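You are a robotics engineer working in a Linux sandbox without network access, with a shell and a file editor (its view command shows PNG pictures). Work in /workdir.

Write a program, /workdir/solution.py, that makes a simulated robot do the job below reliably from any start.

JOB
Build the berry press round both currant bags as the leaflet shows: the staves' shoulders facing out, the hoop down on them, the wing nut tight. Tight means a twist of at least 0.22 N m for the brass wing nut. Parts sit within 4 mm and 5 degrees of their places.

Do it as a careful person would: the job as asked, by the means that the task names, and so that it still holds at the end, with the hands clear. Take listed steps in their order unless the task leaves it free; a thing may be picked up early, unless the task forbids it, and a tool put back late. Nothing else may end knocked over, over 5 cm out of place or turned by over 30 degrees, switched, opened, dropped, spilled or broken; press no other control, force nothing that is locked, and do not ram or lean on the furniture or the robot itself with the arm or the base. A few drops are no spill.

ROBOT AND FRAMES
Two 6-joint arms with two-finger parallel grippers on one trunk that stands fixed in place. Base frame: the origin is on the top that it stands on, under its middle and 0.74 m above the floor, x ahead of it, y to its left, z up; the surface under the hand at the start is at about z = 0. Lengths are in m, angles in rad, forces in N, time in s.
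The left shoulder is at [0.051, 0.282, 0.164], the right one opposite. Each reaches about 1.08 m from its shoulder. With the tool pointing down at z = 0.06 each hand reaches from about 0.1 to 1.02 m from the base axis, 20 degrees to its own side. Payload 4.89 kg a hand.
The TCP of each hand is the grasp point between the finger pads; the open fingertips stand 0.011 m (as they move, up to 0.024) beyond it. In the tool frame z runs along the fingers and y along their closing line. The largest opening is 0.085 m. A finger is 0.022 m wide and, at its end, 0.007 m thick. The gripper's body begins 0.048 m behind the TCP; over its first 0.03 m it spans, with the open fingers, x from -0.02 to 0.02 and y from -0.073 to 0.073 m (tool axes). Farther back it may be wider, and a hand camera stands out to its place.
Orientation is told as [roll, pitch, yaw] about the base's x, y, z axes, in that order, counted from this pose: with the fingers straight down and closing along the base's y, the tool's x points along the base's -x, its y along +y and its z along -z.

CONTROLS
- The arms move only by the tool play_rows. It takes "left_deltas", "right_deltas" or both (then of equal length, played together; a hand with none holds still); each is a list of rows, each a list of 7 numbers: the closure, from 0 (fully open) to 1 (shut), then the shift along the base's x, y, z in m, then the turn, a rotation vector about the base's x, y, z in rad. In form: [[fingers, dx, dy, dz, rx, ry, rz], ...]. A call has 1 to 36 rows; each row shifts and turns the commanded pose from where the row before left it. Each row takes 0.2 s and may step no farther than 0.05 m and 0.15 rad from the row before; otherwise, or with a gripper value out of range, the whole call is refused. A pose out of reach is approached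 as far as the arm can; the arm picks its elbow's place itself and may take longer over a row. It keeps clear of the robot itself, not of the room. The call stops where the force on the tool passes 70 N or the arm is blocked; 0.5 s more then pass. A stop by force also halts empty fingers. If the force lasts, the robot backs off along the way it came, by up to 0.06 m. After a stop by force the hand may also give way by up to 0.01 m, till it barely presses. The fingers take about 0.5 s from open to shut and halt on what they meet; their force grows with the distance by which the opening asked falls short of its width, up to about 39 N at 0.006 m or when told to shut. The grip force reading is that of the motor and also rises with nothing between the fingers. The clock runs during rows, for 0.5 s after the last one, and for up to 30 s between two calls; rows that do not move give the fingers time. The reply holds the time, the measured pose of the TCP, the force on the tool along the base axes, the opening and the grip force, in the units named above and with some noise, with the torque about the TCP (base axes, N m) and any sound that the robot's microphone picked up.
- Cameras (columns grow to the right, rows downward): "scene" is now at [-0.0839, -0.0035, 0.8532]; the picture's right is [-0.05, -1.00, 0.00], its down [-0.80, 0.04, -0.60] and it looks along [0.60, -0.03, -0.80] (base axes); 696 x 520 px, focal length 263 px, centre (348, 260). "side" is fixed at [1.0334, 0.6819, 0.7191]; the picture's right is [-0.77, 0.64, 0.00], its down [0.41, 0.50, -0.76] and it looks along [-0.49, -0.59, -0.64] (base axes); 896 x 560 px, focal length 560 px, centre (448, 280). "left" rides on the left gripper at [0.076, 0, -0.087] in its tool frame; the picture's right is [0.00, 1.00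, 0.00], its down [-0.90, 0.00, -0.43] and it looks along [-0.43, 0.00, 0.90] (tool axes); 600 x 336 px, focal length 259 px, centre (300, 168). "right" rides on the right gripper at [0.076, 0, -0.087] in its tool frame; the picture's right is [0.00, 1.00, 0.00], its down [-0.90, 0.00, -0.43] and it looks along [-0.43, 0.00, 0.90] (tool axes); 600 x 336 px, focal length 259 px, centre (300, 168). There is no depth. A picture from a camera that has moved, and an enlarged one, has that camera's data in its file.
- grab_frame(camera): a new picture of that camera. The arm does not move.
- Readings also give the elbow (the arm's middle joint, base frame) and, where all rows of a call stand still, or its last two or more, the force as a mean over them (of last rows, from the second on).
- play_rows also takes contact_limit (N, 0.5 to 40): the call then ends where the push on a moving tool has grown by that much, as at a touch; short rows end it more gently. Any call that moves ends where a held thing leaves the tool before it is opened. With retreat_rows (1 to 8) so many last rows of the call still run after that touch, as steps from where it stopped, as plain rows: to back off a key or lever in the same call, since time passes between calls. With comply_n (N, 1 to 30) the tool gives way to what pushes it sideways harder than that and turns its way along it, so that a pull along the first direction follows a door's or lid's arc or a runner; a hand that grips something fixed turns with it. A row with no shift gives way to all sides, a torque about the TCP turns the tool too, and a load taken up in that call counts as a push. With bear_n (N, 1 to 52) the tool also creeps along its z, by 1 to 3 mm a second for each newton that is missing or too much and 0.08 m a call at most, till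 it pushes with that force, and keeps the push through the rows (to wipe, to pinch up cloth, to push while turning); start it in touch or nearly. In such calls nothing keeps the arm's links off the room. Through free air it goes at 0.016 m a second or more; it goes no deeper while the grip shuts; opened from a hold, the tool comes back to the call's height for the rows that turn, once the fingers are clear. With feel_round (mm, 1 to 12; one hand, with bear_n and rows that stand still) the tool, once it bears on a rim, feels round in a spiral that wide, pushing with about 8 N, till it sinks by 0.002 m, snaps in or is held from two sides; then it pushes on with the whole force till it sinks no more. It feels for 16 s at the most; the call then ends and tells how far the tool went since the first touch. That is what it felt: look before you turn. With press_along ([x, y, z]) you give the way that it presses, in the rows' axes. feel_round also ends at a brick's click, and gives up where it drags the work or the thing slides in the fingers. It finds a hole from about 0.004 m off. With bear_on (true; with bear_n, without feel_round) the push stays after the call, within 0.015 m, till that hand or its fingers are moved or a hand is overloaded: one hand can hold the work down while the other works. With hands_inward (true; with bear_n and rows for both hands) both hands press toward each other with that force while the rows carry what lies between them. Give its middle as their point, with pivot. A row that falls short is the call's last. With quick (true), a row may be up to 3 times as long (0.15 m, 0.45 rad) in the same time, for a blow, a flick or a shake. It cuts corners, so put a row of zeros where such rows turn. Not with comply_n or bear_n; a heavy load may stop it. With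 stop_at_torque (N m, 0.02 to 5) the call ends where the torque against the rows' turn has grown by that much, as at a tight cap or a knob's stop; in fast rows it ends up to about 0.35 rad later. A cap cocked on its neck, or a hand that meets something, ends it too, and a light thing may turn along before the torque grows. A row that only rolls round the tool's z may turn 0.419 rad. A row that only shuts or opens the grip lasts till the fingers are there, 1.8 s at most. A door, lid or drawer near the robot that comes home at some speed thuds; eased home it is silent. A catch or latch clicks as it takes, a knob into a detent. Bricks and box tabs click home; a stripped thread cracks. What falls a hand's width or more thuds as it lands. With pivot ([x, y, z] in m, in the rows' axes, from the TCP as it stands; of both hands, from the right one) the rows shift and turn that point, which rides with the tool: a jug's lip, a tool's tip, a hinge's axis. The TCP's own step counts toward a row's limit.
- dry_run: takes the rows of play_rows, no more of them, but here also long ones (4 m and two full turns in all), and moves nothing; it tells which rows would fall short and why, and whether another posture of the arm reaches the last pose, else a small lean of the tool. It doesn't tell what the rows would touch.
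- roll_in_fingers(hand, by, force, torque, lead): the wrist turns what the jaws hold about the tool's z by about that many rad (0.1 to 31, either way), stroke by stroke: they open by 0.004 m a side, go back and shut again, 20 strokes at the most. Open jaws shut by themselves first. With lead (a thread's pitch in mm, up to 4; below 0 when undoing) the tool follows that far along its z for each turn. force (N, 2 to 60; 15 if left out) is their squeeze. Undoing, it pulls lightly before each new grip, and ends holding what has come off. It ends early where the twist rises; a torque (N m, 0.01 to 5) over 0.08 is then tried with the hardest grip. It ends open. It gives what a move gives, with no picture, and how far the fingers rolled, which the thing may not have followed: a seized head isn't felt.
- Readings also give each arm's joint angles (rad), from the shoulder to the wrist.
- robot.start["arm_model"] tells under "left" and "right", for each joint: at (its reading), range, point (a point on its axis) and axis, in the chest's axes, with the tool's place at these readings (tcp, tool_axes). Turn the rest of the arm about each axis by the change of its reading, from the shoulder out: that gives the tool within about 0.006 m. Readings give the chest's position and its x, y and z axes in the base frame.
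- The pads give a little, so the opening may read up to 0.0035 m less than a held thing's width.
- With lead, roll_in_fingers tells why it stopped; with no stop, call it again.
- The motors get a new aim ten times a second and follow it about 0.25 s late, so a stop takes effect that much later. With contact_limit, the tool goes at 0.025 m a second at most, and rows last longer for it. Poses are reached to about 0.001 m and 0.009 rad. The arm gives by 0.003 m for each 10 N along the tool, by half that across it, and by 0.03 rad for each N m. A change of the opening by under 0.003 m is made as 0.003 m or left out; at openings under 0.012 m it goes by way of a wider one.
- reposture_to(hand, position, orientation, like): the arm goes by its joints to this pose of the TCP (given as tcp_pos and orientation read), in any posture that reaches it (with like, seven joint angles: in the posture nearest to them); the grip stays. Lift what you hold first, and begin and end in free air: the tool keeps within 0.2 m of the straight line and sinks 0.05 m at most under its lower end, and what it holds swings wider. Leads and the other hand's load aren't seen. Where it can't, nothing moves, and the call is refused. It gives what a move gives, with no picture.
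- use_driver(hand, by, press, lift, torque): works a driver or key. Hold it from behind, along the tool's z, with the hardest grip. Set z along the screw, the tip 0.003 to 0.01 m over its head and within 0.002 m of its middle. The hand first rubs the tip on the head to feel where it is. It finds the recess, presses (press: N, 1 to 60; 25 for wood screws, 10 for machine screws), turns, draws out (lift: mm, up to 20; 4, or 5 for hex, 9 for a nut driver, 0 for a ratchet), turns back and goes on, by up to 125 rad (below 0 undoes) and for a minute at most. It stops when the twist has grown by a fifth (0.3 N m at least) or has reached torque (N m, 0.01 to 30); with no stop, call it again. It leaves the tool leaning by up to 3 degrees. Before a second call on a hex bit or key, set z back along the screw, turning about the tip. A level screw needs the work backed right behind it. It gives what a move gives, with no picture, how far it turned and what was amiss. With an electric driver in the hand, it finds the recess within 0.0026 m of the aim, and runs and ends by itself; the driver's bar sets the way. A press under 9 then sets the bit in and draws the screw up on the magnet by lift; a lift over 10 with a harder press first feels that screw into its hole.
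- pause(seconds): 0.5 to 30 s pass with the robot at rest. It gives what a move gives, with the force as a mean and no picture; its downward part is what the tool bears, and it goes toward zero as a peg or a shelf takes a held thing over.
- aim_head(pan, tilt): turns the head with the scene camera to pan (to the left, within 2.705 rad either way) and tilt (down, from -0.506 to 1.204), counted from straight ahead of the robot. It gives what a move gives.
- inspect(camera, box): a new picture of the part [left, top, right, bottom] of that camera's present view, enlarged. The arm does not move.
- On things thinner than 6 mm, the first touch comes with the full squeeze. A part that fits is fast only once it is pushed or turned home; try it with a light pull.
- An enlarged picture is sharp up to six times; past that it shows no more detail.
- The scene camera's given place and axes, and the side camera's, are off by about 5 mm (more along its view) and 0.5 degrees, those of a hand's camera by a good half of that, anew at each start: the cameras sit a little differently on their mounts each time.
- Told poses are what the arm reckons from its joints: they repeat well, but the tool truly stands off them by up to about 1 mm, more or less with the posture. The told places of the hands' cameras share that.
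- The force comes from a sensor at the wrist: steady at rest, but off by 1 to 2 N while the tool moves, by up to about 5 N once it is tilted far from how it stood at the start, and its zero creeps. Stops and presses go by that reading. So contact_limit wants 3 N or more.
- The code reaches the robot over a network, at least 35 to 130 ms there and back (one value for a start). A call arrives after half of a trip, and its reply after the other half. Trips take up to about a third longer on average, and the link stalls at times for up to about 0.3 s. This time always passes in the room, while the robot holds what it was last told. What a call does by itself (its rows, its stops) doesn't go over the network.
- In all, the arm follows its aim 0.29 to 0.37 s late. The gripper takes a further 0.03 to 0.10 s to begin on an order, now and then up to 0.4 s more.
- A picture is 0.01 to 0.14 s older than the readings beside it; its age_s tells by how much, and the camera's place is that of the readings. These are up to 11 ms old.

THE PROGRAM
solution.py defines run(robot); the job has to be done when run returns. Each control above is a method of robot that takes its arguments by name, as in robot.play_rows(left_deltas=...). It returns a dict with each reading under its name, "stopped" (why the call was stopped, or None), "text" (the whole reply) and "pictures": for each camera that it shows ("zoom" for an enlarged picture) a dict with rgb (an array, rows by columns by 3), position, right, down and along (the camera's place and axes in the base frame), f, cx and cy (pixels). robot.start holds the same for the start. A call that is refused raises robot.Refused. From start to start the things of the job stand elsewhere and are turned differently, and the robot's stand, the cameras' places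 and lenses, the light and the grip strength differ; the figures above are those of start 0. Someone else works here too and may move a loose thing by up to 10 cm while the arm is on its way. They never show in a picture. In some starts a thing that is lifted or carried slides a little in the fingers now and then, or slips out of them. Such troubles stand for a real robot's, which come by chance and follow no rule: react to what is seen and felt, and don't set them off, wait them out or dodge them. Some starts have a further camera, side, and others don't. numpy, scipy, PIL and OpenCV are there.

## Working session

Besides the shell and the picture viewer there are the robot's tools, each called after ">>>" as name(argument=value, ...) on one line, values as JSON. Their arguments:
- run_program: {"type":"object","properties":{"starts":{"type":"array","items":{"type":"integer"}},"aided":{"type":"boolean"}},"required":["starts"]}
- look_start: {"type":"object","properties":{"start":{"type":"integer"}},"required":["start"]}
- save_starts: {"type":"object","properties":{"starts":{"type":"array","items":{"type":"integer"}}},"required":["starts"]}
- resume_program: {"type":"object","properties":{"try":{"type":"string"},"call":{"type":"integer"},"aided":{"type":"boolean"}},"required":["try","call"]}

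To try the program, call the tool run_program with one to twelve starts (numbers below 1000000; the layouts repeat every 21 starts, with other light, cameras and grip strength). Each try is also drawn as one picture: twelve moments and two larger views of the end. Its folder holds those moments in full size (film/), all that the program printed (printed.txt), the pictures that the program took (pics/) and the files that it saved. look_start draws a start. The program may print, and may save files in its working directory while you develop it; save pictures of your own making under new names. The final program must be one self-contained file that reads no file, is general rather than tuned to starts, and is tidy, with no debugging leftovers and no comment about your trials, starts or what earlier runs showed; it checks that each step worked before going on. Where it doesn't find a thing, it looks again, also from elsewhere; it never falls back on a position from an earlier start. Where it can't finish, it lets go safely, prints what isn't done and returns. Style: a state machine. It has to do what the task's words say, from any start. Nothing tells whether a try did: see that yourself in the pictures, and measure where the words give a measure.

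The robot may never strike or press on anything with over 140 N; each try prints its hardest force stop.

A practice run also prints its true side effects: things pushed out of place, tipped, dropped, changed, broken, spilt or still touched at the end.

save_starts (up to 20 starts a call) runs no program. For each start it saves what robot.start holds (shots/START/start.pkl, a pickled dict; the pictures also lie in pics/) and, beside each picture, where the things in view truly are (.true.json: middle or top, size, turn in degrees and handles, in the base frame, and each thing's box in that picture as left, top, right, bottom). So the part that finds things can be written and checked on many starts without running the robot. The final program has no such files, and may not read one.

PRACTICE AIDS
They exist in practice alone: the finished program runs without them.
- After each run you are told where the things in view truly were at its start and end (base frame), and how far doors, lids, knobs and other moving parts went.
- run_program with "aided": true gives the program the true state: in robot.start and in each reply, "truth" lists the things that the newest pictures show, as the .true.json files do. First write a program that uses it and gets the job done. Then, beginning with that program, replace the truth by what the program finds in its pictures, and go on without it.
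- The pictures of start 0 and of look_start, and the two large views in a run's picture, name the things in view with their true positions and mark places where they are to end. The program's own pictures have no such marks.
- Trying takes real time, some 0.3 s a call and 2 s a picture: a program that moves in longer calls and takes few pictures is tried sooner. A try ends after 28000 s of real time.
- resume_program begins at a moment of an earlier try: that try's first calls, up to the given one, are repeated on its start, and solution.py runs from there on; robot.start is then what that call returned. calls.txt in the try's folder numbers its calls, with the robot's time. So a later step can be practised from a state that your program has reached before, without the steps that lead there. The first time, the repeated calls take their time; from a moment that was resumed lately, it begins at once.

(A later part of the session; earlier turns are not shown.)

>>> run_program(starts=[20,107,108,109,110,111,112])

```text
start 20: the program ran to its end; ended at 1843 s after 1016 calls; force stops 0; side effects: none; picture: runs/044_start20/film.png
truly, at the start (base frame, m): red press base middle [0.472, -0.1, 0.099], turned 90.0 degrees; oak press stave middle [0.509, -0.453, 0.056], turned -142.0 degrees; oak press stave middle [0.497, -0.364, 0.056], turned -13.0 degrees; oak press stave middle [0.402, -0.405, 0.056], turned 180.0 degrees; oak press stave middle [0.402, -0.349, 0.056], turned 180.0 degrees; oak press stave middle [0.344, -0.294, 0.048], turned 81.0 degrees; oak press stave middle [0.624, -0.529, 0.056], turned -39.0 degrees; oak press stave middle [0.513, -0.548, 0.056], turned 101.0 degrees; oak press stave middle [0.363, -0.377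, 0.048], turned -18.0 degrees; oak press stave middle [0.305, -0.338, 0.015], turned -93.0 degrees; oak press stave middle [0.467, -0.293, 0.056], turned 0.0 degrees; muslin currant bag middle [0.546, -0.335, 0.043], turned 90.0 degrees; half-round press board middle [0.587, 0.315, 0.022], turned 10.0 degrees; dark press block middle [0.465, 0.326, 0.02], turned 86.0 degrees; muslin currant bag middle [0.608, -0.278, 0.043], turned -84.0 degrees; half-round press board middle [0.6, 0.131, 0.022], turned -94.0 degrees
truly, at the end (base frame, m): red press base middle [0.472, -0.1, 0.099], turned 90.0 degrees; oak press stave middle [0.526, -0.08, 0.078], turned 18.0 degrees; oak press stave middle [0.502, -0.046, 0.078], turned 54.0 degrees; oak press stave middle [0.423, -0.046, 0.078], turned 126.0 degrees; oak press stave middle [0.462, -0.033, 0.078], turned 90.0 degrees; oak press stave middle [0.525, -0.121, 0.078], turned -18.0 degrees; oak press stave middle [0.398, -0.12, 0.078], turned -162.0 degrees; oak press stave middle [0.399, -0.079, 0.078], turned 162.0 degrees; oak press stave middle [0.501, -0.154, 0.078], turned -54.0 degrees; oak press stave middle [0.462, -0.167, 0.078], turned -90.0 degrees; oak press stave middle [0.423, -0.154, 0.078], turned -127.0 degrees; muslin currant bag middle [0.491, -0.101, 0.065], turned -90.0 degrees; half-round press board middle [0.429, -0.1, 0.114], turned 91.0 degrees; dark press block middle [0.463, -0.075, 0.14], turned -89.0 degrees; muslin currant bag middle [0.432, -0.101, 0.065], turned 89.0 degrees; half-round press board middle [0.495, -0.101, 0.114], turned -90.0 degrees
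The press is built and its nut is tight.

start 107: the program ran to its end; ended at 1432 s after 734 calls; force stops 0; side effects: none; picture: runs/044_start107/film.png
truly, at the start (base frame, m): red press base middle [0.509, 0.033, 0.099], turned 85.0 degrees; oak press stave middle [0.32, -0.366, 0.009], turned -7.0 degrees; oak press stave middle [0.528, -0.277, 0.056], turned -179.0 degrees; oak press stave middle [0.403, -0.251, 0.056], turned -180.0 degrees; oak press stave middle [0.329, -0.142, 0.015], turned 96.0 degrees; oak press stave middle [0.403, -0.139, 0.056], turned -180.0 degrees; oak press stave middle [0.529, -0.455, 0.009], turned 98.0 degrees; oak press stave middle [0.617, -0.147, 0.056], turned -19.0 degrees; oak press stave middle [0.346, -0.231, 0.048], turned -94.0 degrees; oak press stave middle [0.468, -0.195, 0.056], turned 0.0 degrees; oak press stave middle [0.468, -0.139, 0.056], turned 0.0 degrees; muslin currant bag middle [0.547, -0.181, 0.043], turned 90.0 degrees; half-round press board middle [0.623, 0.506, 0.019], turned 41.0 degrees; dark press block middle [0.43, 0.51, 0.018], turned 50.0 degrees; muslin currant bag middle [0.574, -0.346, 0.043], turned 9.0 degrees; half-round press board middle [0.662, 0.226, 0.02], turned -164.0 degrees
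truly, at the end (base frame, m): red press base middle [0.509, 0.033, 0.099], turned 85.0 degrees; oak press stave middle [0.533, -0.024, 0.078], turned -59.0 degrees; oak press stave middle [0.434, 0.018, 0.078], turned -166.0 degrees; oak press stave middle [0.564, 0.049, 0.078], turned 13.0 degrees; oak press stave middle [0.561, 0.008, 0.078], turned -23.0 degrees; oak press stave middle [0.464, 0.091, 0.078], turned 121.0 degrees; oak press stave middle [0.494, -0.033, 0.078], turned -95.0 degrees; oak press stave middle [0.542, 0.085, 0.078], turned 48.0 degrees; oak press stave middle [0.455, -0.017, 0.078], turned -131.0 degrees; oak press stave middle [0.437, 0.059, 0.078], turned 158.0 degrees; oak press stave middle [0.504, 0.101, 0.078], turned 85.0 degrees; muslin currant bag middle [0.528, 0.033, 0.065], turned -95.0 degrees; half-round press board middle [0.466, 0.037, 0.114], turned 86.0 degrees; dark press block middle [0.502, 0.058, 0.14], turned 85.0 degrees; muslin currant bag middle [0.469, 0.037, 0.065], turned 85.0 degrees; half-round press board middle [0.531, 0.032, 0.114], turned -95.0 degrees
The press is built and its nut is tight.

start 108: the program ran to its end; ended at 1592 s after 857 calls; force stops 0; side effects: none; picture: runs/044_start108/film.png
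truly, at the start (base frame, m): red press base middle [0.487, 0.082, 0.099], turned 93.0 degrees; oak press stave middle [0.305, -0.315, 0.009], turned -91.0 degrees; oak press stave middle [0.597, -0.07, 0.056], turned 24.0 degrees; oak press stave middle [0.402, -0.205, 0.056], turned 180.0 degrees; oak press stave middle [0.362, -0.091, 0.048], turned 170.0 degrees; oak press stave middle [0.3, -0.184, 0.009], turned 1.0 degrees; oak press stave middle [0.499, -0.253, 0.056], turned -79.0 degrees; oak press stave middle [0.607, -0.3, 0.056], turned -105.0 degrees; oak press stave middle [0.467, -0.205, 0.056], turned 0.0 degrees; oak press stave middle [0.402, -0.101, 0.056], turned 2.0 degrees; oak press stave middle [0.35, -0.229, 0.048], turned -21.0 degrees; muslin currant bag middle [0.556, -0.156, 0.043], turned -91.0 degrees; half-round press board middle [0.637, 0.556, 0.022], turned 48.0 degrees; dark press block middle [0.465, 0.561, 0.018], turned -53.0 degrees; muslin currant bag middle [0.55, -0.275, 0.043], turned -90.0 degrees; half-round press board middle [0.623, 0.323, 0.022], turned -85.0 degrees
truly, at the end (base frame, m): red press base middle [0.487, 0.082, 0.099], turned 93.0 degrees; oak press stave middle [0.415, 0.058, 0.078], turned -159.0 degrees; oak press stave middle [0.474, 0.149, 0.078], turned 93.0 degrees; oak press stave middle [0.436, 0.134, 0.078], turned 129.0 degrees; oak press stave middle [0.54, 0.106, 0.078], turned 20.0 degrees; oak press stave middle [0.481, 0.015, 0.078], turned -87.0 degrees; oak press stave middle [0.542, 0.064, 0.078], turned -16.0 degrees; oak press stave middle [0.519, 0.029, 0.078], turned -52.0 degrees; oak press stave middle [0.441, 0.026, 0.078], turned -123.0 degrees; oak press stave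 middle [0.514, 0.138, 0.078], turned 56.0 degrees; oak press stave middle [0.413, 0.099, 0.078], turned 165.0 degrees; muslin currant bag middle [0.509, 0.082, 0.065], turned -90.0 degrees; half-round press board middle [0.51, 0.084, 0.114], turned -87.0 degrees; dark press block middle [0.476, 0.105, 0.14], turned -87.0 degrees; muslin currant bag middle [0.449, 0.08, 0.065], turned 94.0 degrees; half-round press board middle [0.446, 0.08, 0.114], turned 93.0 degrees
The press is built and its nut is tight.

start 109: the program ran to its end; ended at 1308 s after 688 calls; force stops 0; side effects: none; picture: runs/044_start109/film.png
truly, at the start (base frame, m): red press base middle [0.465, -0.021, 0.099], turned 85.0 degrees; oak press stave middle [0.629, -0.22, 0.056], turned 130.0 degrees; oak press stave middle [0.558, -0.445, 0.056], turned 156.0 degrees; oak press stave middle [0.402, -0.305, 0.056], turned -180.0 degrees; oak press stave middle [0.31, -0.244, 0.009], turned -5.0 degrees; oak press stave middle [0.344, -0.317, 0.048], turned -92.0 degrees; oak press stave middle [0.503, -0.378, 0.056], turned -1.0 degrees; oak press stave middle [0.455, -0.513, 0.015], turned -9.0 degrees; oak press stave middle [0.467, -0.305, 0.056], turned 0.0 degrees; oak press stave middle [0.467, -0.249, 0.056], turned 0.0 degrees; oak press stave middle [0.467, -0.193, 0.056], turned 0.0 degrees; muslin currant bag middle [0.546, -0.235, 0.043], turned 90.0 degrees; half-round press board middle [0.578, 0.434, 0.022], turned -85.0 degrees; dark press block middle [0.446, 0.43, 0.02], turned 116.0 degrees; muslin currant bag middle [0.614, -0.389, 0.043], turned -2.0 degrees; half-round press board middle [0.648, 0.187, 0.021], turned 78.0 degrees
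truly, at the end (base frame, m): red press base middle [0.465, -0.021, 0.099], turned 85.0 degrees; oak press stave middle [0.499, 0.031, 0.078], turned 50.0 degrees; oak press stave middle [0.411, -0.07, 0.078], turned -130.0 degrees; oak press stave middle [0.52, -0.004, 0.078], turned 13.0 degrees; oak press stave middle [0.489, -0.077, 0.078], turned -58.0 degrees; oak press stave middle [0.389, -0.035, 0.078], turned -167.0 degrees; oak press stave middle [0.517, -0.046, 0.078], turned -23.0 degrees; oak press stave middle [0.449, -0.086, 0.078], turned -95.0 degrees; oak press stave middle [0.393, 0.007, 0.078], turned 157.0 degrees; oak press stave middle [0.42, 0.038, 0.078], turned 121.0 degrees; oak press stave middle [0.461, 0.047, 0.078], turned 86.0 degrees; muslin currant bag middle [0.424, -0.018, 0.065], turned 83.0 degrees; half-round press board middle [0.423, -0.017, 0.114], turned 85.0 degrees; dark press block middle [0.457, 0.005, 0.14], turned 85.0 degrees; muslin currant bag middle [0.484, -0.023, 0.065], turned -95.0 degrees; half-round press board middle [0.487, -0.023, 0.114], turned -95.0 degrees
The press is built and its nut is tight.

start 110: the program ran to its end; ended at 1438 s after 757 calls; force stops 0; side effects: none; picture: runs/044_start110/film.png
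truly, at the start (base frame, m): red press base middle [0.464, 0.081, 0.099], turned 92.0 degrees; oak press stave middle [0.503, -0.418, 0.015], turned -21.0 degrees; oak press stave middle [0.402, -0.261, 0.056], turned -180.0 degrees; oak press stave middle [0.342, -0.083, 0.048], turned 132.0 degrees; oak press stave middle [0.326, -0.221, 0.009], turned -39.0 degrees; oak press stave middle [0.343, -0.137, 0.048], turned 31.0 degrees; oak press stave middle [0.437, -0.336, 0.056], turned 0.0 degrees; oak press stave middle [0.502, -0.191, 0.056], turned 3.0 degrees; oak press stave middle [0.467, -0.205, 0.056], turned 0.0 degrees; oak press stave middle [0.467, -0.149, 0.056], turned 0.0 degrees; oak press stave middle [0.467, -0.093, 0.056], turned 0.0 degrees; muslin currant bag middle [0.552, -0.1, 0.043], turned -178.0 degrees; half-round press board middle [0.634, 0.547, 0.022], turned -34.0 degrees; dark press block middle [0.409, 0.568, 0.016], turned -90.0 degrees; muslin currant bag middle [0.645, -0.313, 0.043], turned 0.0 degrees; half-round press board middle [0.649, 0.304, 0.02], turned -11.0 degrees
truly, at the end (base frame, m): red press base middle [0.464, 0.081, 0.099], turned 92.0 degrees; oak press stave middle [0.456, 0.014, 0.078], turned -88.0 degrees; oak press stave middle [0.517, 0.103, 0.078], turned 20.0 degrees; oak press stave middle [0.492, 0.136, 0.078], turned 56.0 degrees; oak press stave middle [0.495, 0.027, 0.078], turned -54.0 degrees; oak press stave middle [0.39, 0.1, 0.078], turned 164.0 degrees; oak press stave middle [0.416, 0.025, 0.078], turned -125.0 degrees; oak press stave middle [0.391, 0.058, 0.078], turned -160.0 degrees; oak press stave middle [0.518, 0.061, 0.078], turned -16.0 degrees; oak press stave middle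 [0.413, 0.134, 0.078], turned 128.0 degrees; oak press stave middle [0.452, 0.147, 0.078], turned 92.0 degrees; muslin currant bag middle [0.486, 0.083, 0.065], turned -88.0 degrees; half-round press board middle [0.487, 0.081, 0.114], turned -88.0 degrees; dark press block middle [0.452, 0.106, 0.14], turned -89.0 degrees; muslin currant bag middle [0.425, 0.08, 0.065], turned 91.0 degrees; half-round press board middle [0.423, 0.081, 0.114], turned 92.0 degrees
The press is built and its nut is tight.

start 111: the program ran to its end; ended at 1547 s after 848 calls; force stops 0; side effects: none; picture: runs/044_start111/film.png
truly, at the start (base frame, m): red press base middle [0.472, -0.1, 0.099], turned 90.0 degrees; oak press stave middle [0.444, -0.62, 0.009], turned 90.0 degrees; oak press stave middle [0.432, -0.539, 0.056], turned -41.0 degrees; oak press stave middle [0.346, -0.42, 0.048], turned -53.0 degrees; oak press stave middle [0.348, -0.361, 0.048], turned 101.0 degrees; oak press stave middle [0.402, -0.293, 0.056], turned -180.0 degrees; oak press stave middle [0.533, -0.475, 0.056], turned 134.0 degrees; oak press stave middle [0.529, -0.397, 0.056], turned 116.0 degrees; oak press stave middle [0.467, -0.405, 0.056], turned 0.0 degrees; oak press stave middle [0.467, -0.349, 0.056], turned 0.0 degrees; oak press stave middle [0.346, -0.27, 0.048], turned 133.0 degrees; muslin currant bag middle [0.572, -0.261, 0.043], turned -19.0 degrees; half-round press board middle [0.615, 0.333, 0.022], turned 15.0 degrees; dark press block middle [0.439, 0.361, 0.018], turned 40.0 degrees; muslin currant bag middle [0.57, -0.565, 0.041], turned 103.0 degrees; half-round press board middle [0.634, 0.064, 0.022], turned -83.0 degrees
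truly, at the end (base frame, m): red press base middle [0.472, -0.1, 0.099], turned 90.0 degrees; oak press stave middle [0.502, -0.154, 0.078], turned -54.0 degrees; oak press stave middle [0.462, -0.167, 0.078], turned -89.0 degrees; oak press stave middle [0.398, -0.121, 0.078], turned -161.0 degrees; oak press stave middle [0.526, -0.079, 0.078], turned 18.0 degrees; oak press stave middle [0.462, -0.033, 0.078], turned 90.0 degrees; oak press stave middle [0.423, -0.154, 0.078], turned -126.0 degrees; oak press stave middle [0.399, -0.079, 0.078], turned 162.0 degrees; oak press stave middle [0.526, -0.121, 0.078], turned -18.0 degrees; oak press stave middle [0.423, -0.045, 0.078], turned 126.0 degrees; oak press stave middle [0.501, -0.046, 0.078], turned 54.0 degrees; muslin currant bag middle [0.433, -0.101, 0.065], turned 90.0 degrees; half-round press board middle [0.43, -0.101, 0.114], turned 90.0 degrees; dark press block middle [0.462, -0.126, 0.14], turned 90.0 degrees; muslin currant bag middle [0.493, -0.1, 0.065], turned -91.0 degrees; half-round press board middle [0.496, -0.1, 0.114], turned -89.0 degrees
The press is built and its nut is tight.

start 112: the program ran to its end; ended at 1354 s after 668 calls; force stops 0; side effects: none; picture: runs/044_start112/film.png
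truly, at the start (base frame, m): red press base middle [0.466, 0.089, 0.099], turned 91.0 degrees; oak press stave middle [0.547, -0.279, 0.056], turned -83.0 degrees; oak press stave middle [0.607, -0.178, 0.056], turned 21.0 degrees; oak press stave middle [0.402, -0.205, 0.056], turned 180.0 degrees; oak press stave middle [0.354, -0.204, 0.048], turned 144.0 degrees; oak press stave middle [0.402, -0.093, 0.056], turned 180.0 degrees; oak press stave middle [0.513, -0.082, 0.056], turned 166.0 degrees; oak press stave middle [0.457, -0.408, 0.015], turned -1.0 degrees; oak press stave middle [0.467, -0.205, 0.056], turned 0.0 degrees; oak press stave middle [0.467, -0.149, 0.056], turned 0.0 degrees; oak press stave middle [0.467, -0.093, 0.056], turned 0.0 degrees; muslin currant bag middle [0.539, -0.197, 0.043], turned -93.0 degrees; half-round press board middle [0.577, 0.571, 0.019], turned -6.0 degrees; dark press block middle [0.419, 0.537, 0.02], turned -96.0 degrees; muslin currant bag middle [0.67, -0.311, 0.039], turned -115.0 degrees; half-round press board middle [0.649, 0.341, 0.019], turned -100.0 degrees
truly, at the end (base frame, m): red press base middle [0.466, 0.089, 0.099], turned 91.0 degrees; oak press stave middle [0.417, 0.035, 0.078], turned -127.0 degrees; oak press stave middle [0.393, 0.068, 0.078], turned -160.0 degrees; oak press stave middle [0.416, 0.143, 0.078], turned 127.0 degrees; oak press stave middle [0.496, 0.036, 0.078], turned -54.0 degrees; oak press stave middle [0.519, 0.111, 0.078], turned 19.0 degrees; oak press stave middle [0.455, 0.157, 0.078], turned 90.0 degrees; oak press stave middle [0.457, 0.022, 0.078], turned -89.0 degrees; oak press stave middle [0.52, 0.069, 0.078], turned -18.0 degrees; oak press stave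 middle [0.392, 0.109, 0.078], turned 163.0 degrees; oak press stave middle [0.495, 0.144, 0.078], turned 55.0 degrees; muslin currant bag middle [0.426, 0.09, 0.065], turned 92.0 degrees; half-round press board middle [0.425, 0.089, 0.114], turned 91.0 degrees; dark press block middle [0.456, 0.115, 0.14], turned -89.0 degrees; muslin currant bag middle [0.486, 0.09, 0.065], turned -90.0 degrees; half-round press board middle [0.488, 0.09, 0.114], turned -89.0 degrees
The press is built and its nut is tight.
```

View /workdir/runs/044_start20/film.png

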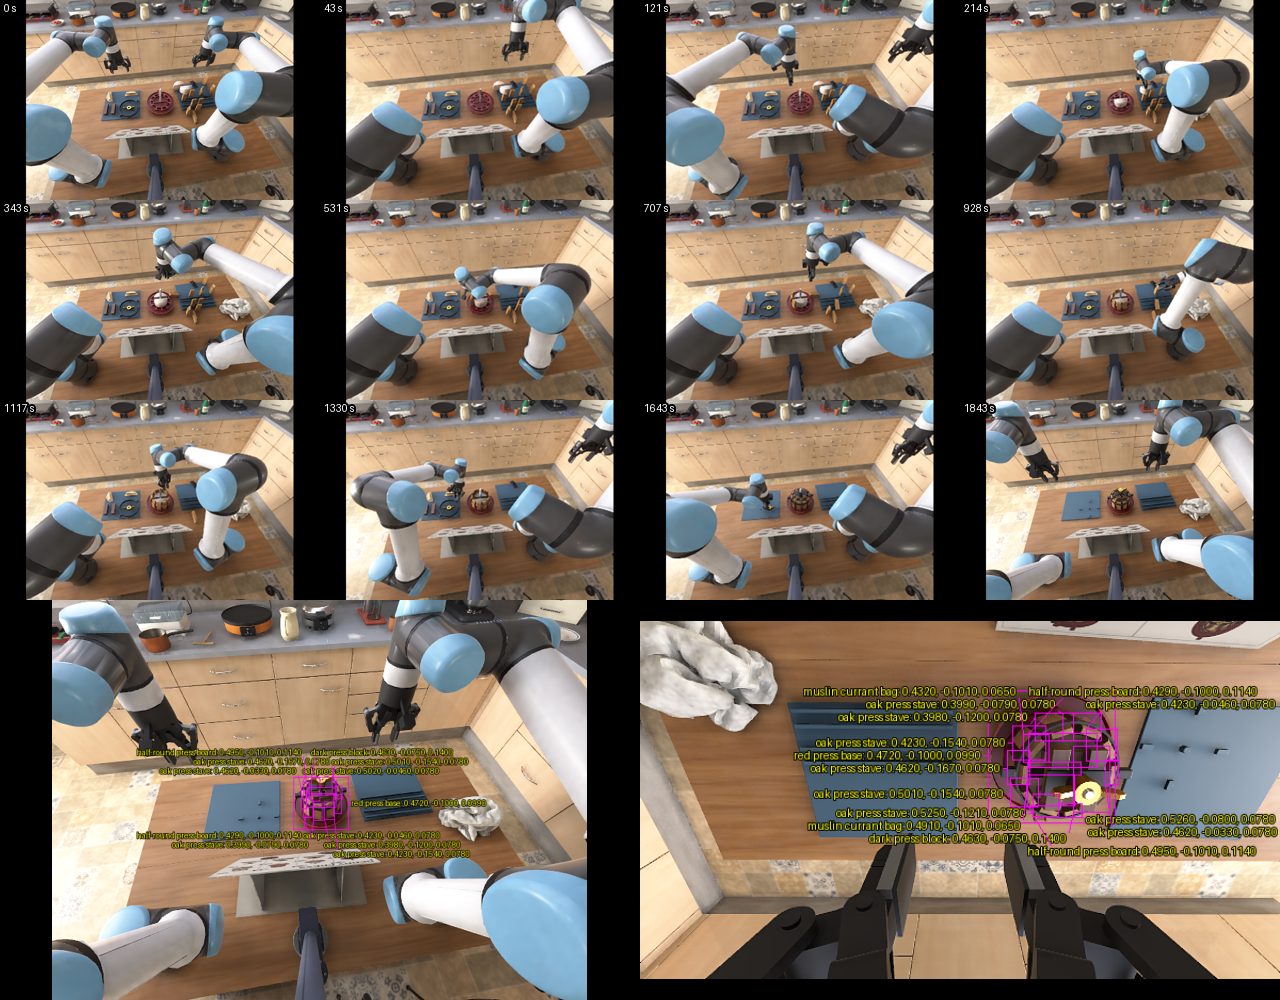

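```bash
cd /workdir; ls runs/044_start20; for s in 20 107 108 109 110 111 112; do echo == $s; cat runs/044_start$s/printed.txt | tail -3; grep -ciE "left the tool|thud" runs/044_start$s/calls.txt; done; head -20 runs/044_start20/calls.txt; tail -25 runs/044_start20/calls.txt
```

```text
calls.txt
film
film.png
pics
printed.txt
solution.py
== 20
The press is built and its nut is tight.
0
== 107
The press is built and its nut is tight.
0
== 108
The press is built and its nut is tight.
0
== 109
The press is built and its nut is tight.
0
== 110
The press is built and its nut is tight.
0
== 111
The press is built and its nut is tight.
0
== 112
The press is built and its nut is tight.
0
1 1.8 s play_rows
2 3.7 s play_rows
3 3.7 s grab_frame
4 7.0 s play_rows
5 9.5 s play_rows
6 14.4 s play_rows
7 16.1 s play_rows
8 19.0 s play_rows
9 20.8 s play_rows
10 22.5 s play_rows
11 24.4 s play_rows
12 26.3 s play_rows
13 30.9 s play_rows
14 30.9 s grab_frame
15 34.7 s play_rows
16 37.6 s play_rows
17 37.7 s inspect
18 37.7 s inspect
19 37.8 s inspect
20 37.9 s inspect
992 1794.3 s play_rows
993 1796.5 s play_rows
994 1797.4 s play_rows
995 1798.3 s play_rows
996 1799.8 s play_rows
997 1801.3 s play_rows
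998 1805.1 s play_rows
999 1806.6 s play_rows
1000 1806.6 s inspect
1001 1809.0 s play_rows
1002 1809.0 s inspect
1003 1813.2 s play_rows
1004 1813.2 s inspect
1005 1818.0 s play_rows
1006 1821.2 s play_rows
1007 1821.2 s grab_frame
1008 1826.6 s play_rows
1009 1828.2 s play_rows
1010 1831.1 s play_rows
1011 1832.8 s play_rows
1012 1834.5 s play_rows
1013 1836.0 s play_rows
1014 1838.0 s play_rows
1015 1842.5 s play_rows
1016 1842.6 s grab_frame
```

```bash
cd /workdir && cat src/70_job*.py
```

```text
# ---------------------------------------------------------------- the job

class Way:
    """How a part comes down to its place (mm).

    It passes the spindle's tip `aside` of its aim, goes slowly over the last `entry`, and is safe to
    let go once it is within `caught` of its seat.
    """

    def __init__(self, entry, caught, aim=(0, 0, 0), aside=0):
        self.entry, self.caught, self.aim, self.aside = entry * MM, caught * MM, pose(np.array(aim) * MM), aside * MM


WAYS = {"bag": Way(18, 7, (0, 1, 0), 4), "stave": Way(20, 11), "hoop": Way(26, 12), "board": Way(30, 7, (0, 0.5, 0), 4),
        "block": Way(6, 6), "plate": Way(48, 8), "nut": Way(22, 8, (0, 0, 11))}
ONTO_TABLE = Way(6, 100)
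FEELERS = layer(circle(2 * MM, 6), 0)

RESTING = np.array([5 * MM, 5 * MM, 0.3 * MM, 0.5 * DEG, 0.5 * DEG, 5 * DEG])
MEASURED = np.array([5 * MM, 5 * MM, MM, 0.5 * DEG, 0.5 * DEG, 5 * DEG])
FIRM = np.array([MM, 1.5 * MM, MM, 2 * DEG, 0.7 * DEG, 3 * DEG])
SLID = np.array([2 * MM, MM, 2 * MM, 2 * DEG, 5 * DEG, 2 * DEG])

STROKE = 2.9
HUB_FLATS = np.array([-36, 0, 36, 144, 180, 216]) * DEG
SNUG, TIGHT = 0.25, 0.37
MOST_TRANSFERS, MOST_STROKES, MOST_SETBACKS = 80, 40, 10


class Job(Workplace):
    """The state machine. Each state does one thing and returns the next state."""

    def __init__(self, robot):
        super().__init__(robot)
        self.transfer = self.way_back = self.leaflet_home = self.trouble = None
        self.transfers = self.strokes = self.setbacks = self.refuges = 0
        self.leaflet_aside, self.idle_twist, self.tight = 0.0, 0.0, False

    def run(self, state):
        """Runs from state to state. Whatever goes wrong leads to `recover`, and in the end to the report."""
        while state:
            try:
                state = state()
            except Exception as trouble:
                note("!!", type(trouble).__name__, trouble, level=0)  # dev
                if not isinstance(trouble, (Setback, Stuck)): note(traceback.format_exc(), level=int(self.setbacks > 0))  # dev
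                self.setbacks += 1
                if self.trouble is None and (isinstance(trouble, Stuck) or self.setbacks > MOST_SETBACKS):
                    self.trouble, self.setbacks = trouble, MOST_SETBACKS
                state = self.recover if self.setbacks <= MOST_SETBACKS + 5 else self.report

    # ------------------------------------------------------------ getting ready

    def begin(self):
        for arm in (self.left, self.right):
            if arm.pose[2, 3] < 0.4:
                arm.move(shifted(arm.pose, UP * (0.4 - arm.pose[2, 3])))
        return self.make_room

    def make_room(self):
        """Slides the leaflet between the shoulders, where both upper arms pass it, or off a part beside it."""
        self.find_leaflet()
        frame, working = self.leaflet.frame, self.arm
        if self.leaflet_home is None:
            self.leaflet_home = frame[:3, 3]
        corners = carry(frame, [[-0.115, y, 0.215] for y in (-0.21, 0.21)])
        sideways = (self.leaflet_aside - corners[:, 1].mean()) / frame[1, 1] * frame[:3, 1]
        self.slide_leaflet(frame[:3, 3] + sideways + X_AXIS * max(0.14 - corners[:, 0].min() - sideways[0], 0))
        self.arm = working
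        return self.survey

    def survey(self):
        """Looks over the table, first on the side where the work was, and again from elsewhere if parts are missing."""
        arms = [self.arm, self.arm.other] * 2
        for look, arm in enumerate(arms):
            self.rounds += bool(self.mats) and arm is arms[0]
            self.arm, views = arm, self.survey_views(arm)
            self.find_base(views)
            if arm.mount is UNKNOWN_MOUNT:
                self.calibrate_camera(arm, views)
            if self.transfers and not look:
                self.audit()
            self.take_stock(arm, views)
            if not any(self.missing(name) for name in KINDS):
                break
        return self.choose

    # ------------------------------------------------------------ planning a step

    def choose(self):
        """Takes the next step of the leaflet and picks a part, an arm and a grasp for it."""
        checkpoint(self)  # dev
        name = next((name for name in KINDS if self.open_slots(name)), None)
        if self.tight or self.trouble:
            return self.tidy
        if name is None:
            return self.return_to_nut
        self.transfers += 1
        if self.transfers > MOST_TRANSFERS:
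            raise Stuck(f"the {name} does not go to its place")
        parts = [part for part in self.loose if part.kind.name == name]
        parts.sort(key=lambda part: (tilt_of(part.frame) > 40 * DEG, np.linalg.norm(part.middle - self.base.middle)))
        if not parts:
            raise Setback(f"no {name} is in sight")
        strays = [part for part in self.loose if np.linalg.norm((part.middle - self.base.frame[:3, 3])[:2]) < 0.11]
        blockers = sorted((part for part in nearby(self.loose, parts[0].middle, 0.1) if part not in parts),
                          key=lambda part: np.linalg.norm(part.middle - parts[0].middle))
        toppled = [part for part in parts if tilt_of(part.frame) > 25 * DEG]
        fit_in, shift = self.plan_fitting, self.plan_shifting
        inside = [part for part in strays if part in parts]
        if self.plan_any((inside, fit_in)):
            return self.approach
        if any(self.accept(part, ALLOWED) for part in inside):
            return self.choose
        if (self.plan_any((strays, shift))
                or self.plan_any((parts, fit_in), (parts, shift), (toppled, self.plan_passing), (blockers, shift))
                or self.plan_any((strays + toppled, self.plan_plucking))):
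            return self.approach
        middle = parts[0].middle
        if not self.leaflet_aside and LEAFLET.distance(carry(inverse(self.leaflet.frame), middle)) < 0.1:
            self.arm = self.left if middle[1] > 0 else self.right
            self.leaflet_aside = -0.09 * self.arm.side
            return self.make_room
        raise Setback(f"no {name} can be reached")

    def plan_any(self, *ways):
        """Takes the first of the ways, given as (parts, planner), that has a plan, and a bold plan only if none has."""
        return any(self.pick_best(*way, rank, give) for give, way, rank in itertools.product((0.0, BOLD), ways, (0, 1)))

    def pick_best(self, parts, plan, rank, give):
        """Plans for each part with its nearer (rank 0) or its farther arm, and keeps the best plan."""
        options = []
        for part in parts:
            nearer = self.left if part.middle[1] + 0.1 * self.arm.side > self.base.frame[1, 3] else self.right
            arm = nearer.other if rank else nearer
            transfer = plan(arm, part, give)
            if transfer:
                options.append((transfer.merit / (1 + len(part.failed_grasps)), arm, part, transfer))
                if options[-1][0] > 0.6:
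                    break
        if options:
            _, self.arm, self.part, self.transfer = best_of(options)
            note("==", self.part.kind.name, self.transfer.slot, self.arm.name, self.part.middle, "merit", self.transfer.merit, self.transfer.pick_slack / MM, self.transfer.place_slack / MM, "give", give, "t", self.arm.reply["clock"])  # dev
        return bool(options)

    def plan_fitting(self, arm, part, give):
        """A transfer into the press, the far places first. A tight way in serves where there is no free one."""
        kind, grasps, things = part.kind, FITTING[part.kind.name], self.things(but=part)
        aims = {slot: self.base.frame @ PLACES[kind.name][slot] @ WAYS[kind.name].aim
                for slot in self.open_slots(kind.name)}
        slots = sorted(aims, key=lambda slot: arm.side * carry(aims[slot], kind.shape.middle)[1])
        picks = pick_rating(arm, part, grasps, Ground(things, give))
        for ground, some in itertools.product((Ground(things), Ground(things, BOLD)), (slots[:2], slots[2:])):
            goals = [(slot, aims[slot] @ pose(axes=twin)) for slot in some for twin in kind.twins]
            transfer = best_transfer(arm, part, grasps, goals, ground, picks)
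            if transfer:
                return transfer
        return None

    def plan_shifting(self, arm, part, give):
        """A transfer to a free spot. A part that was set down there before has to end more upright."""
        grasps, things = SHIFTING[part.kind.name], self.things(but=part)
        picks = pick_rating(arm, part, grasps, Ground(things, give))
        return set_down(arm, part, grasps, picks, things, np.round(part.frame[2, 2]) + (0.5 if part.parked else -0.5))

    def plan_passing(self, arm, part, give):
        """A transfer to the other hand, for a part that one hand cannot stand upright."""
        grasps, things = SHIFTING[part.kind.name], self.things(but=part)
        return pass_on(arm, part, grasps, pick_rating(arm, part, grasps, Ground(things, give)), things)

    def plan_plucking(self, arm, part, give):
        """A transfer to a free spot, for a part that lies so that the fingers cannot meet its faces."""
        grasps, things = rough_grasps(part), self.things(but=part)
        picks, ground = pick_rating(arm, part, grasps, Ground(things, give)), Ground(things)
        spots = free_poses(arm, ground, part.shape, part.frame[:3, :3], 2) if picks[0].any() else ()
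        return best_transfer(arm, part, grasps, [(None, goal) for goals in spots for goal in goals[::2]], ground, picks)

    # ------------------------------------------------------------ looking closely

    def confirm(self, views, reach):
        """Measures the part in close views, of which the newest has to show it by itself. Tells if it is sure."""
        part = self.part
        score, frame = follow_part(views, part, self.things(), reach, RESTING if len(views) < 2 else MEASURED)
        newest = edge_score(views[-1:], part.shape, frame, neighbours(part, self.parts()))
        note("  seen", score, "newest", newest, (carry(frame, part.shape.middle) - part.middle) / MM, apart(frame, part.frame)[1] / DEG, "tilt", tilt_of(frame) / DEG, "z", carry(frame, part.shape.corners)[:, 2].min() / MM)  # dev
        if score < STILL_THERE or newest < 0.33:
            show("lost", views[-1], [part], self.parts())  # dev
            self.forget(part)
            raise Setback(f"the {part.kind.name} is not where it was")
        if score < part.kind.sure and len(views) > 1 and not part.failed_grasps:
            show("doubt", views[-1], [part], self.parts())  # dev
            raise Setback(f"the {part.kind.name} does not lie as it seemed")
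        part.frame = by_seam(views, frame, neighbours(part, self.parts())) if part.shape is BAG else frame
        return score >= part.kind.sure

    def look_at_part(self):
        return self.arm.close_view(self.part.shape, self.part.frame)

    def look_at_base(self):
        view = self.arm.close_view(BASE, self.base.frame)
        if not any(self.refit_base([view], reach * MM) for reach in (5, 15)):
            show("nobase", view, [self.base], self.parts())  # dev
            raise Setback("the press's base is not where it was")
        show("base", view, [self.base, *self.built.values(), self.part])  # dev

    def look_in_hand(self):
        """Measures how the part sits in the fingers. Tells whether it could be made out."""
        tool, shape = self.arm.pose, self.part.shape
        views = [self.arm.close_view(shape, tool @ self.held)]

        def fitted(guess, give, doubt):
            frame = fit(views, shape, guess, reaches=(3, 2, 1.5, 1, 0.7), give=give, axes=tool[:3, :3])
            pads = frame @ inverse(self.held) @ PADS
            shift, angle = apart(pads, tool @ PADS)
            sideways = min(np.linalg.norm((pads - tool @ PADS)[:2, 3]) / (2.5 * MM), 1.2)
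            oddness = 1 + sideways + shift / (20 * MM) + angle / (30 * DEG)
            return edge_score(views, shape, frame) - doubt * oddness, frame

        def best_slid(turns, shifts):
            guesses = [tool @ PADS @ pose(axes=axes) @ inverse(PADS) @ self.held for axes in turns]
            return best_first(slide(views, shape, guess, shifts, 0.8 * MM) for guess in guesses)

        along, across = tool[:3, [0, 2]], np.outer(np.arange(-3, 3.1, 1.5) * MM, tool[:3, 1])
        swings = [rot_y(swing * DEG) @ rot_x(lean * DEG) for swing in range(-30, 31, 3) for lean in range(-4, 5, 2)]
        twists = [rot_y(swing * DEG) @ turn(twist * DEG * self.held[:3, 2])
                  for swing in (-4, 0, 4) for twist in range(-15, 16, 3)]
        slid = best_slid(swings, square_grid(16.5 * MM, 1.5 * MM, along))[:6]
        slid += best_slid(twists, np.vstack(square_grid(9 * MM, 1.5 * MM, along) + across[:, None]))[:3]
        options = [fitted(tool @ self.held, FIRM, 0), *(fitted(frame, SLID, 0.04) for _, frame in slid)]
        score, self.part.frame = best_of(options)
        change = inverse(PADS) @ inverse(tool) @ self.part.frame @ inverse(self.held) @ PADS  # dev
        note("  in hand", options[0][0], max(o[0] for o in options[1:]), change[:3, 3] / MM, turn_vector(change[:3, :3]) / DEG, self.arm.width / MM)  # dev
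        show("held", views[0], [self.part])  # dev
        self.held = inverse(tool) @ self.part.frame
        return score > 0.28

    def accept(self, part, leeway=CLOSE):
        """Counts a part as built in if it sits in an open place."""
        name = part.kind.name
        for slot in self.open_slots(name):
            if self.misfit(part, slot)[0] < 10 * MM: note("  misfit", self.misfit(part, slot)[0] / MM, self.misfit(part, slot)[1] / DEG)  # dev
            if name != "nut" and self.sits(part, slot, leeway):
                self.forget(part)
                self.built[name, slot], self.setbacks = part, 0
                return True
        return False

    # ------------------------------------------------------------ moving a part

    def approach(self):
        """Comes over the part and looks at it from two places."""
        arm, part, transfer = self.arm, self.part, self.transfer
        self.clear_away(arm)
        planned, tool = part.frame, part.frame @ transfer.grasp.frame
        arm.set_width(transfer.grasp.width + transfer.pick_slack)
        ready = shifted(tool, APPROACH * way_out(tool))
        asides = [shifted(ready, way * 0.05 * tool[:3, 1]) for way in (1, -1)]
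        if not any(self.try_to_go(arm, self.raised(arm, aside, 0.07)) for aside in asides):
            self.go(arm, self.raised(arm, ready, 0.07))
        views = [self.look_at_part()]
        self.confirm(views, 8 * MM)
        if apart(part.frame, planned)[0] > 3 * MM or apart(part.frame, planned)[1] > 10 * DEG:
            return self.choose
        self.go(arm, self.raised(arm, ready))
        if arm.move(ready, 0.1, contact_limit=8):
            raise Setback("the hand met something on its way down")
        views.append(self.look_at_part())
        self.confirm(views, 3 * MM)
        show("approach", views[-1], [part], self.parts())  # dev
< truncated lines 272-284 >
            raise Setback(f"the fingers did not close on the {part.kind.name}")
        note("  gripped", (arm.width - grasp.width) / MM, arm.squeeze, arm.force)  # dev
        held = inverse(arm.pose) @ part.frame
        held[1, 3] = inverse(grasp.frame)[1, 3]
        if arm.creep(shifted(arm.pose, 0.02 * UP), 4 * MM, 20):
            raise Setback(f"the {part.kind.name} did not come up")
        self.held, self.refuges = held, 0
        self.way_back = Transfer(grasp, 0, part.frame, self.transfer.pick_slack, 0)
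        return self.bring

    def bring(self):
        """Carries the part over its goal and measures both there."""
        arm, part, transfer = self.arm, self.part, self.transfer
        if part.kind.name == "nut" and transfer.slot is not None:
            wound_up = STROKE - roll_of(arm.side, transfer.goal @ inverse(self.held))
            transfer.goal = transfer.goal @ pose(axes=rot_z(wound_up))
        tool = transfer.goal @ inverse(self.held)
        self.go(arm, self.raised(arm, tool))
        made_out = self.look_in_hand()
        if transfer.slot is None:
            return self.hand_over if transfer.onward else self.lower
        shift, angle = apart(transfer.goal @ inverse(self.held), tool)
        if made_out and (shift > 2.5 * MM or angle > 2 * DEG):
            grasp = Grasp(inverse(self.held), transfer.grasp.width)
            (made_out,), (transfer.place_slack,) = rated(arm, transfer.goal, [grasp], self.ground(BOLD), SLACKS[1:])
        if not made_out:
            raise Setback(f"the {part.kind.name} has slid in the fingers")
        within = inverse(self.base.frame) @ transfer.goal
        self.look_at_base()
        transfer.goal = self.base.frame @ within
        return self.lower

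    def hand_over(self):
        """The other hand comes straight in and takes the part, and the first one draws back."""
        giver, taker, grasp = self.arm, self.arm.other, self.transfer.onward
        tool = self.part.frame @ grasp.frame
        gap = hand_gap(Grasp(inverse(self.held), self.transfer.grasp.width), grasp)
        note("  handover gap", gap / MM, giver.pose[:3, 2], tool[:3, 2])  # dev
        if gap < HANDS_APART - 5 * MM:
            raise Setback(f"the {self.part.kind.name} has slid in the fingers")
        taker.set_width(grasp.width + SLACKS[0])
        self.go(taker, tool @ DRAWN_BACK)
        taker.move(between(taker.pose, tool, 0.5), 0.1)
        show("meet", taker.close_view(self.part.shape, self.part.frame), [self.part])  # dev
        met = taker.creep(tool, 5 * MM, 6) and apart(taker.pose, tool)[0] > 4 * MM
        taken = not met and taker.close_on(grasp)
        note("  taken", met, apart(taker.pose, tool)[0] / MM, (taker.width - grasp.width) / MM, taker.force, giver.width / MM)  # dev
        leaving, width = (giver, self.transfer.grasp.width) if taken else (taker, grasp.width)
        if taken:
            self.arm, self.held = taker, inverse(taker.pose) @ self.part.frame
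            self.transfer = self.way_back = Transfer(grasp, 0, self.way_back.goal, SLACKS[0], 0)
        leaving.set_width(width + SLACKS[0])
        leaving.creep(leaving.pose @ DRAWN_BACK, 5 * MM, 8)
        if not taken:
            raise Setback(f"the {taker.name} hand did not get the {self.part.kind.name}")
        return self.put_aside

    def sink(self, seat):
        """Goes straight down, touch by touch, while the part still sinks. Gives the tool's height over `seat`."""
        arm = self.arm
        for limit in (6, 8, 10):
            before = arm.pose[2, 3]
            stopped = arm.creep(shifted(arm.pose, UP * (seat - 4 * MM - before)), 1.2 * MM, limit)
            self.check_grip()
            if not stopped or arm.pose[2, 3] - seat < 2 * MM or before - arm.pose[2, 3] < 0.5 * MM:
                break
        return arm.pose[2, 3] - seat

    def holding(self):
        return self.held is not None and self.arm.width > THINNEST

    def check_grip(self):
        if not self.holding():
            raise Setback(f"the {self.part.kind.name} slipped out of the fingers")

    def lower(self):
        """Lowers the part by touch. Where it lands on a rim, it tries a ring of spots round its aim."""
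        arm, part, transfer = self.arm, self.part, self.transfer
        way = ONTO_TABLE if transfer.slot is None else WAYS[part.kind.name]
        tool = transfer.goal @ inverse(self.held)
        arm.move(shifted(self.raised(arm, tool, way.entry), way.aside * transfer.goal[:3, 1]), 0.05)
        arm.creep(shifted(tool, way.entry * UP), 5 * MM, 8)
        gap = self.sink(tool[2, 3])
        note("  lowered", (arm.pose - tool)[:3, 3] / MM, arm.force, arm.torque, bool(arm.reply["stopped"]))  # dev
        for feeler in FEELERS if transfer.tries else ():
            if gap > way.caught:
                arm.move(shifted(arm.pose, 3 * MM * UP), 0.05)
                arm.move(shifted(tool, feeler + (gap + 3 * MM) * UP), 0.05)
                gap = self.sink(tool[2, 3])
                note("  felt", (arm.pose - tool)[:3, 3] / MM, arm.force, arm.torque)  # dev
        if gap <= way.caught:
            return self.start_thread if way is WAYS["nut"] else self.release
        transfer.tries += 1
        if transfer.tries > 1:
            raise Setback(f"the {part.kind.name} does not go down")
        self.rise()
        return self.bring

    def rise(self):
        """Goes straight up till the hand and its load are clear."""
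        arm = self.arm
        if arm.creep(self.raised(arm, arm.pose, 0.01), 5 * MM, 15):
            raise Setback("the hand caught on its way up")

    def release(self):
        arm, part, transfer = self.arm, self.part, self.transfer
        part.frame = pose([*(arm.pose @ self.held)[:2, 3], transfer.goal[2, 3]], transfer.goal[:3, :3])
        part.placings += transfer.slot is not None
        part.parked = transfer.slot is None and transfer is not self.way_back
        self.held = None
        arm.set_width(transfer.grasp.width + transfer.place_slack)
        if arm.creep(shifted(arm.pose, APPROACH * way_out(arm.pose)), 5 * MM, 8):
            raise Setback("the hand caught on its way up")
        return self.check

    def check(self):
        """Looks from two places whether the part stays where it was put."""
        arm = self.arm
        views = [self.look_at_part()]
        asides = [shifted(arm.pose, way * 0.04 * arm.pose[:3, 1]) for way in (1, -1, 0)]
        arm.move(self.raised(arm, arm.pose))
        any(self.try_to_go(arm, self.raised(arm, aside, 0.03)) for aside in asides)
        if self.transfer.slot is not None:
            self.look_at_base()
        views.append(self.look_at_part())
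        sure, kind = self.confirm(views, 5 * MM), self.part.kind
        show("put", views[-1], [self.part], self.parts())  # dev
        if not sure and self.transfer.slot is None:
            return self.make_room
        if self.accept(self.part) and kind.count > 1 and not self.open_slots(kind.name):
            return self.review
        return self.carry_on

    def review(self):
        """Looks whether a step's later parts have left the earlier ones in their places."""
        self.audit()
        return self.carry_on

    def carry_on(self):
        if self.leaflet_aside:
            self.leaflet_aside = 0.0
            return self.make_room
        return self.choose

    # ------------------------------------------------------------ the wing nut

    def start_thread(self):
        """Turns the nut on the thread's first turn, then pulls lightly to feel that the thread has it."""
        checkpoint(self, "nut")  # dev
        arm = self.arm
        arm.roll_to(-STROKE, 0.25, bear_n=4)
        self.check_grip()
        seated = arm.pose
        arm.creep(shifted(seated, 5 * MM * UP), 0.5 * MM, 7)
        self.check_grip()
        if apart(arm.pose, seated)[0] < 2.5 * MM:
            self.forget(self.part)
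            self.built["nut", 0] = self.part
            return self.wind_back
        self.transfer.tries += 1
        if self.transfer.tries > 3:
            raise Setback("the nut does not take the thread")
        self.rise()
        return self.bring

    def on_hub(self):
        """The tool's pose on two flats of the nut's hub, clear of its wings, that leaves the longest stroke."""
        arm, square = self.arm, self.part.frame @ FITTING["nut"][0].frame
        rolls = wrap(roll_of(arm.side, square) + HUB_FLATS)
        return rolled(arm.side, square[:3, 3], -UP, rolls[rolls < STROKE].max())

    def leave_nut(self):
        arm = self.arm
        self.part.frame, self.held = arm.pose @ self.held, None
        arm.set_width(0.046)
        arm.move(shifted(arm.pose, 0.04 * UP))

    def wind_back(self):
        """Lets go of the nut and passes back over its wings."""
        self.leave_nut()
        self.arm.roll_to(roll_of(self.arm.side, self.on_hub()), 0.4)
        return self.take_nut

    def return_to_nut(self):
        self.part = self.built["nut", 0]
        self.clear_away(self.arm)
        self.go(self.arm, shifted(self.on_hub(), 0.04 * UP))
        self.arm.set_width(0.046)
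        return self.take_nut

    def take_nut(self):
        arm, nut = self.arm, self.part
        views = [self.look_at_part()]
        nut.frame = slide_and_turn(views, NUT, nut.frame, range(-90, 90, 3), square_grid(3 * MM, MM), 0.8 * MM)
        self.confirm(views, 2 * MM)
        show("nut", views[0], [nut], self.parts())  # dev
        tool = self.on_hub()
        arm.move(shifted(tool, 0.04 * UP), 0.05)
        self.idle_twist = arm.torque[2]
        if arm.creep(tool, 5 * MM, 8):
            raise Setback("the fingers met the nut")
        if not arm.close_on(FITTING["nut"][0]):
            raise Setback("the fingers did not close on the nut's hub")
        self.held = inverse(arm.pose) @ nut.frame
        return self.turn_nut

    def over_seat(self):
        return (self.arm.pose @ self.held)[2, 3] - PLACES["nut"][0][2, 3]

    def turn_nut(self):
        """One stroke, slower near the seat, till the nut is snug."""
        arm = self.arm
        self.strokes += 1
        if self.strokes > MOST_STROKES:
            raise Stuck("the nut does not come tight")
        for _ in range(3):
            step = 0.165 if self.over_seat() < 3.5 * MM else 0.35
            stopped = arm.roll_to(-STROKE, step, bear_n=3, stop_at_torque=SNUG)
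            note("  stroke", self.strokes, (arm.pose @ self.held)[:3, 3] / MM, arm.roll, arm.force, arm.torque, arm.width / MM, bool(stopped))  # dev
            if stopped and self.over_seat() < 4 * MM:
                checkpoint(self, "tight")  # dev
                return self.tighten
            if arm.roll < 0.1 - STROKE:
                break
        return self.wind_back

    def tighten(self):
        """Turns the nut in short steps till it resists twice in a row with well over the torque asked for.

        It does not linger, since a held twist can work the parts under the nut out of their places.
        """
        arm, twists = self.arm, [0.0]
        for _ in range(12):
            if arm.roll < 0.03 - STROKE:
                break
            arm.roll_to(max(arm.roll - 0.1, -STROKE), 0.11)
            twists = [twists[-1], arm.torque[2] - self.idle_twist]
            note("  twist", arm.roll, twists[-1], self.over_seat() / MM, arm.width / MM, arm.reply["clock"])  # dev
            if min(twists) > SNUG and np.mean(twists) > TIGHT:
                return self.inspect
            if max(twists) < 0.06:
                return self.turn_nut
        return self.wind_back

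    def inspect(self):
        """Lets go of the tight nut and looks whether the plate and the blocks have kept their places."""
        self.leave_nut()
        self.tight = True
        views = self.work_views()
        for (name, slot), part in self.built.items():
            if name in ("hoop", "board", "block", "plate"):
                score, part.frame = follow_part(views, part, self.parts(), 2.5 * MM, RESTING)
                note("  final", name, slot, score, self.misfit(part, slot)[0] / MM, self.misfit(part, slot)[1] / DEG, level=0)  # dev
                if score > FOUND and not self.sits(part, slot, ALLOWED):
                    self.trouble = Stuck(f"the {name} has left its place under the nut")
        show("final", views[-1], list(self.built.values()))  # dev
        return self.tidy

    # ------------------------------------------------------------ after a setback, and at the end

    def recover(self):
        """Puts down what the hand holds, or frees the empty hand, so that the job can look round again."""
        arm = self.arm
        if self.part is not None:
            self.part.failed_grasps.append(self.transfer.grasp)
        if self.holding() and self.part in self.loose:
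            self.refuges += 1
            return self.put_aside if self.refuges < 4 else self.let_go
        if self.held is not None:
            self.forget(self.part)
            self.held = None
        if arm.squeeze > 10:
            arm.set_width(arm.width + 8 * MM)
        if arm.pose[2, 3] < 0.3:
            arm.creep(self.raised(arm, arm.pose, 0.04), 5 * MM, 15)
        return self.tidy if self.trouble or self.tight else self.make_room

    def put_aside(self):
        """Takes the part in the hand to a free spot on the table, or else back to where it was."""
        arm, part = self.arm, self.part
        self.clear_away(arm)
        self.rise()
        part.frame = arm.pose @ self.held
        grasp = Grasp(inverse(self.held), self.transfer.grasp.width)
        spot = self.refuges != 2 and set_down(arm, part, [grasp], IN_HAND, self.things(but=part))
        self.transfer = spot or self.way_back
        return self.bring

    def let_go(self):
        """Sets the part down on whatever is under it."""
        arm = self.arm
        arm.creep(shifted(arm.pose, UP * (0.02 - arm.pose[2, 3])), 4 * MM, 5)
        self.forget(self.part)
        self.held = None
        return self.recover

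    def tidy(self):
        """Takes the hands away and slides the leaflet back to where it stood."""
        self.stand_by()
        self.find_leaflet()
        self.slide_leaflet(self.leaflet_home)
        return self.report

    def report(self):
        undone = [f"fitting the {name}" for name in KINDS if self.open_slots(name)]
        if not self.tight:
            undone.append("tightening the nut")
        if self.leaflet_home is not None and np.linalg.norm(self.leaflet.frame[:3, 3] - self.leaflet_home) > 0.04:
            undone.append("sliding the leaflet back")
        if undone or self.trouble:
            print(f"Not done: {', '.join(undone) or 'the last check'} ({self.trouble or 'no arm has a way'}).")
        else:
            print("The press is built and its nut is tight.")


def run(robot):
    job, state = start(robot)  # dev
    job.run(state)  # dev
    job = Job(robot)  # final
    job.run(job.begin)  # final
```

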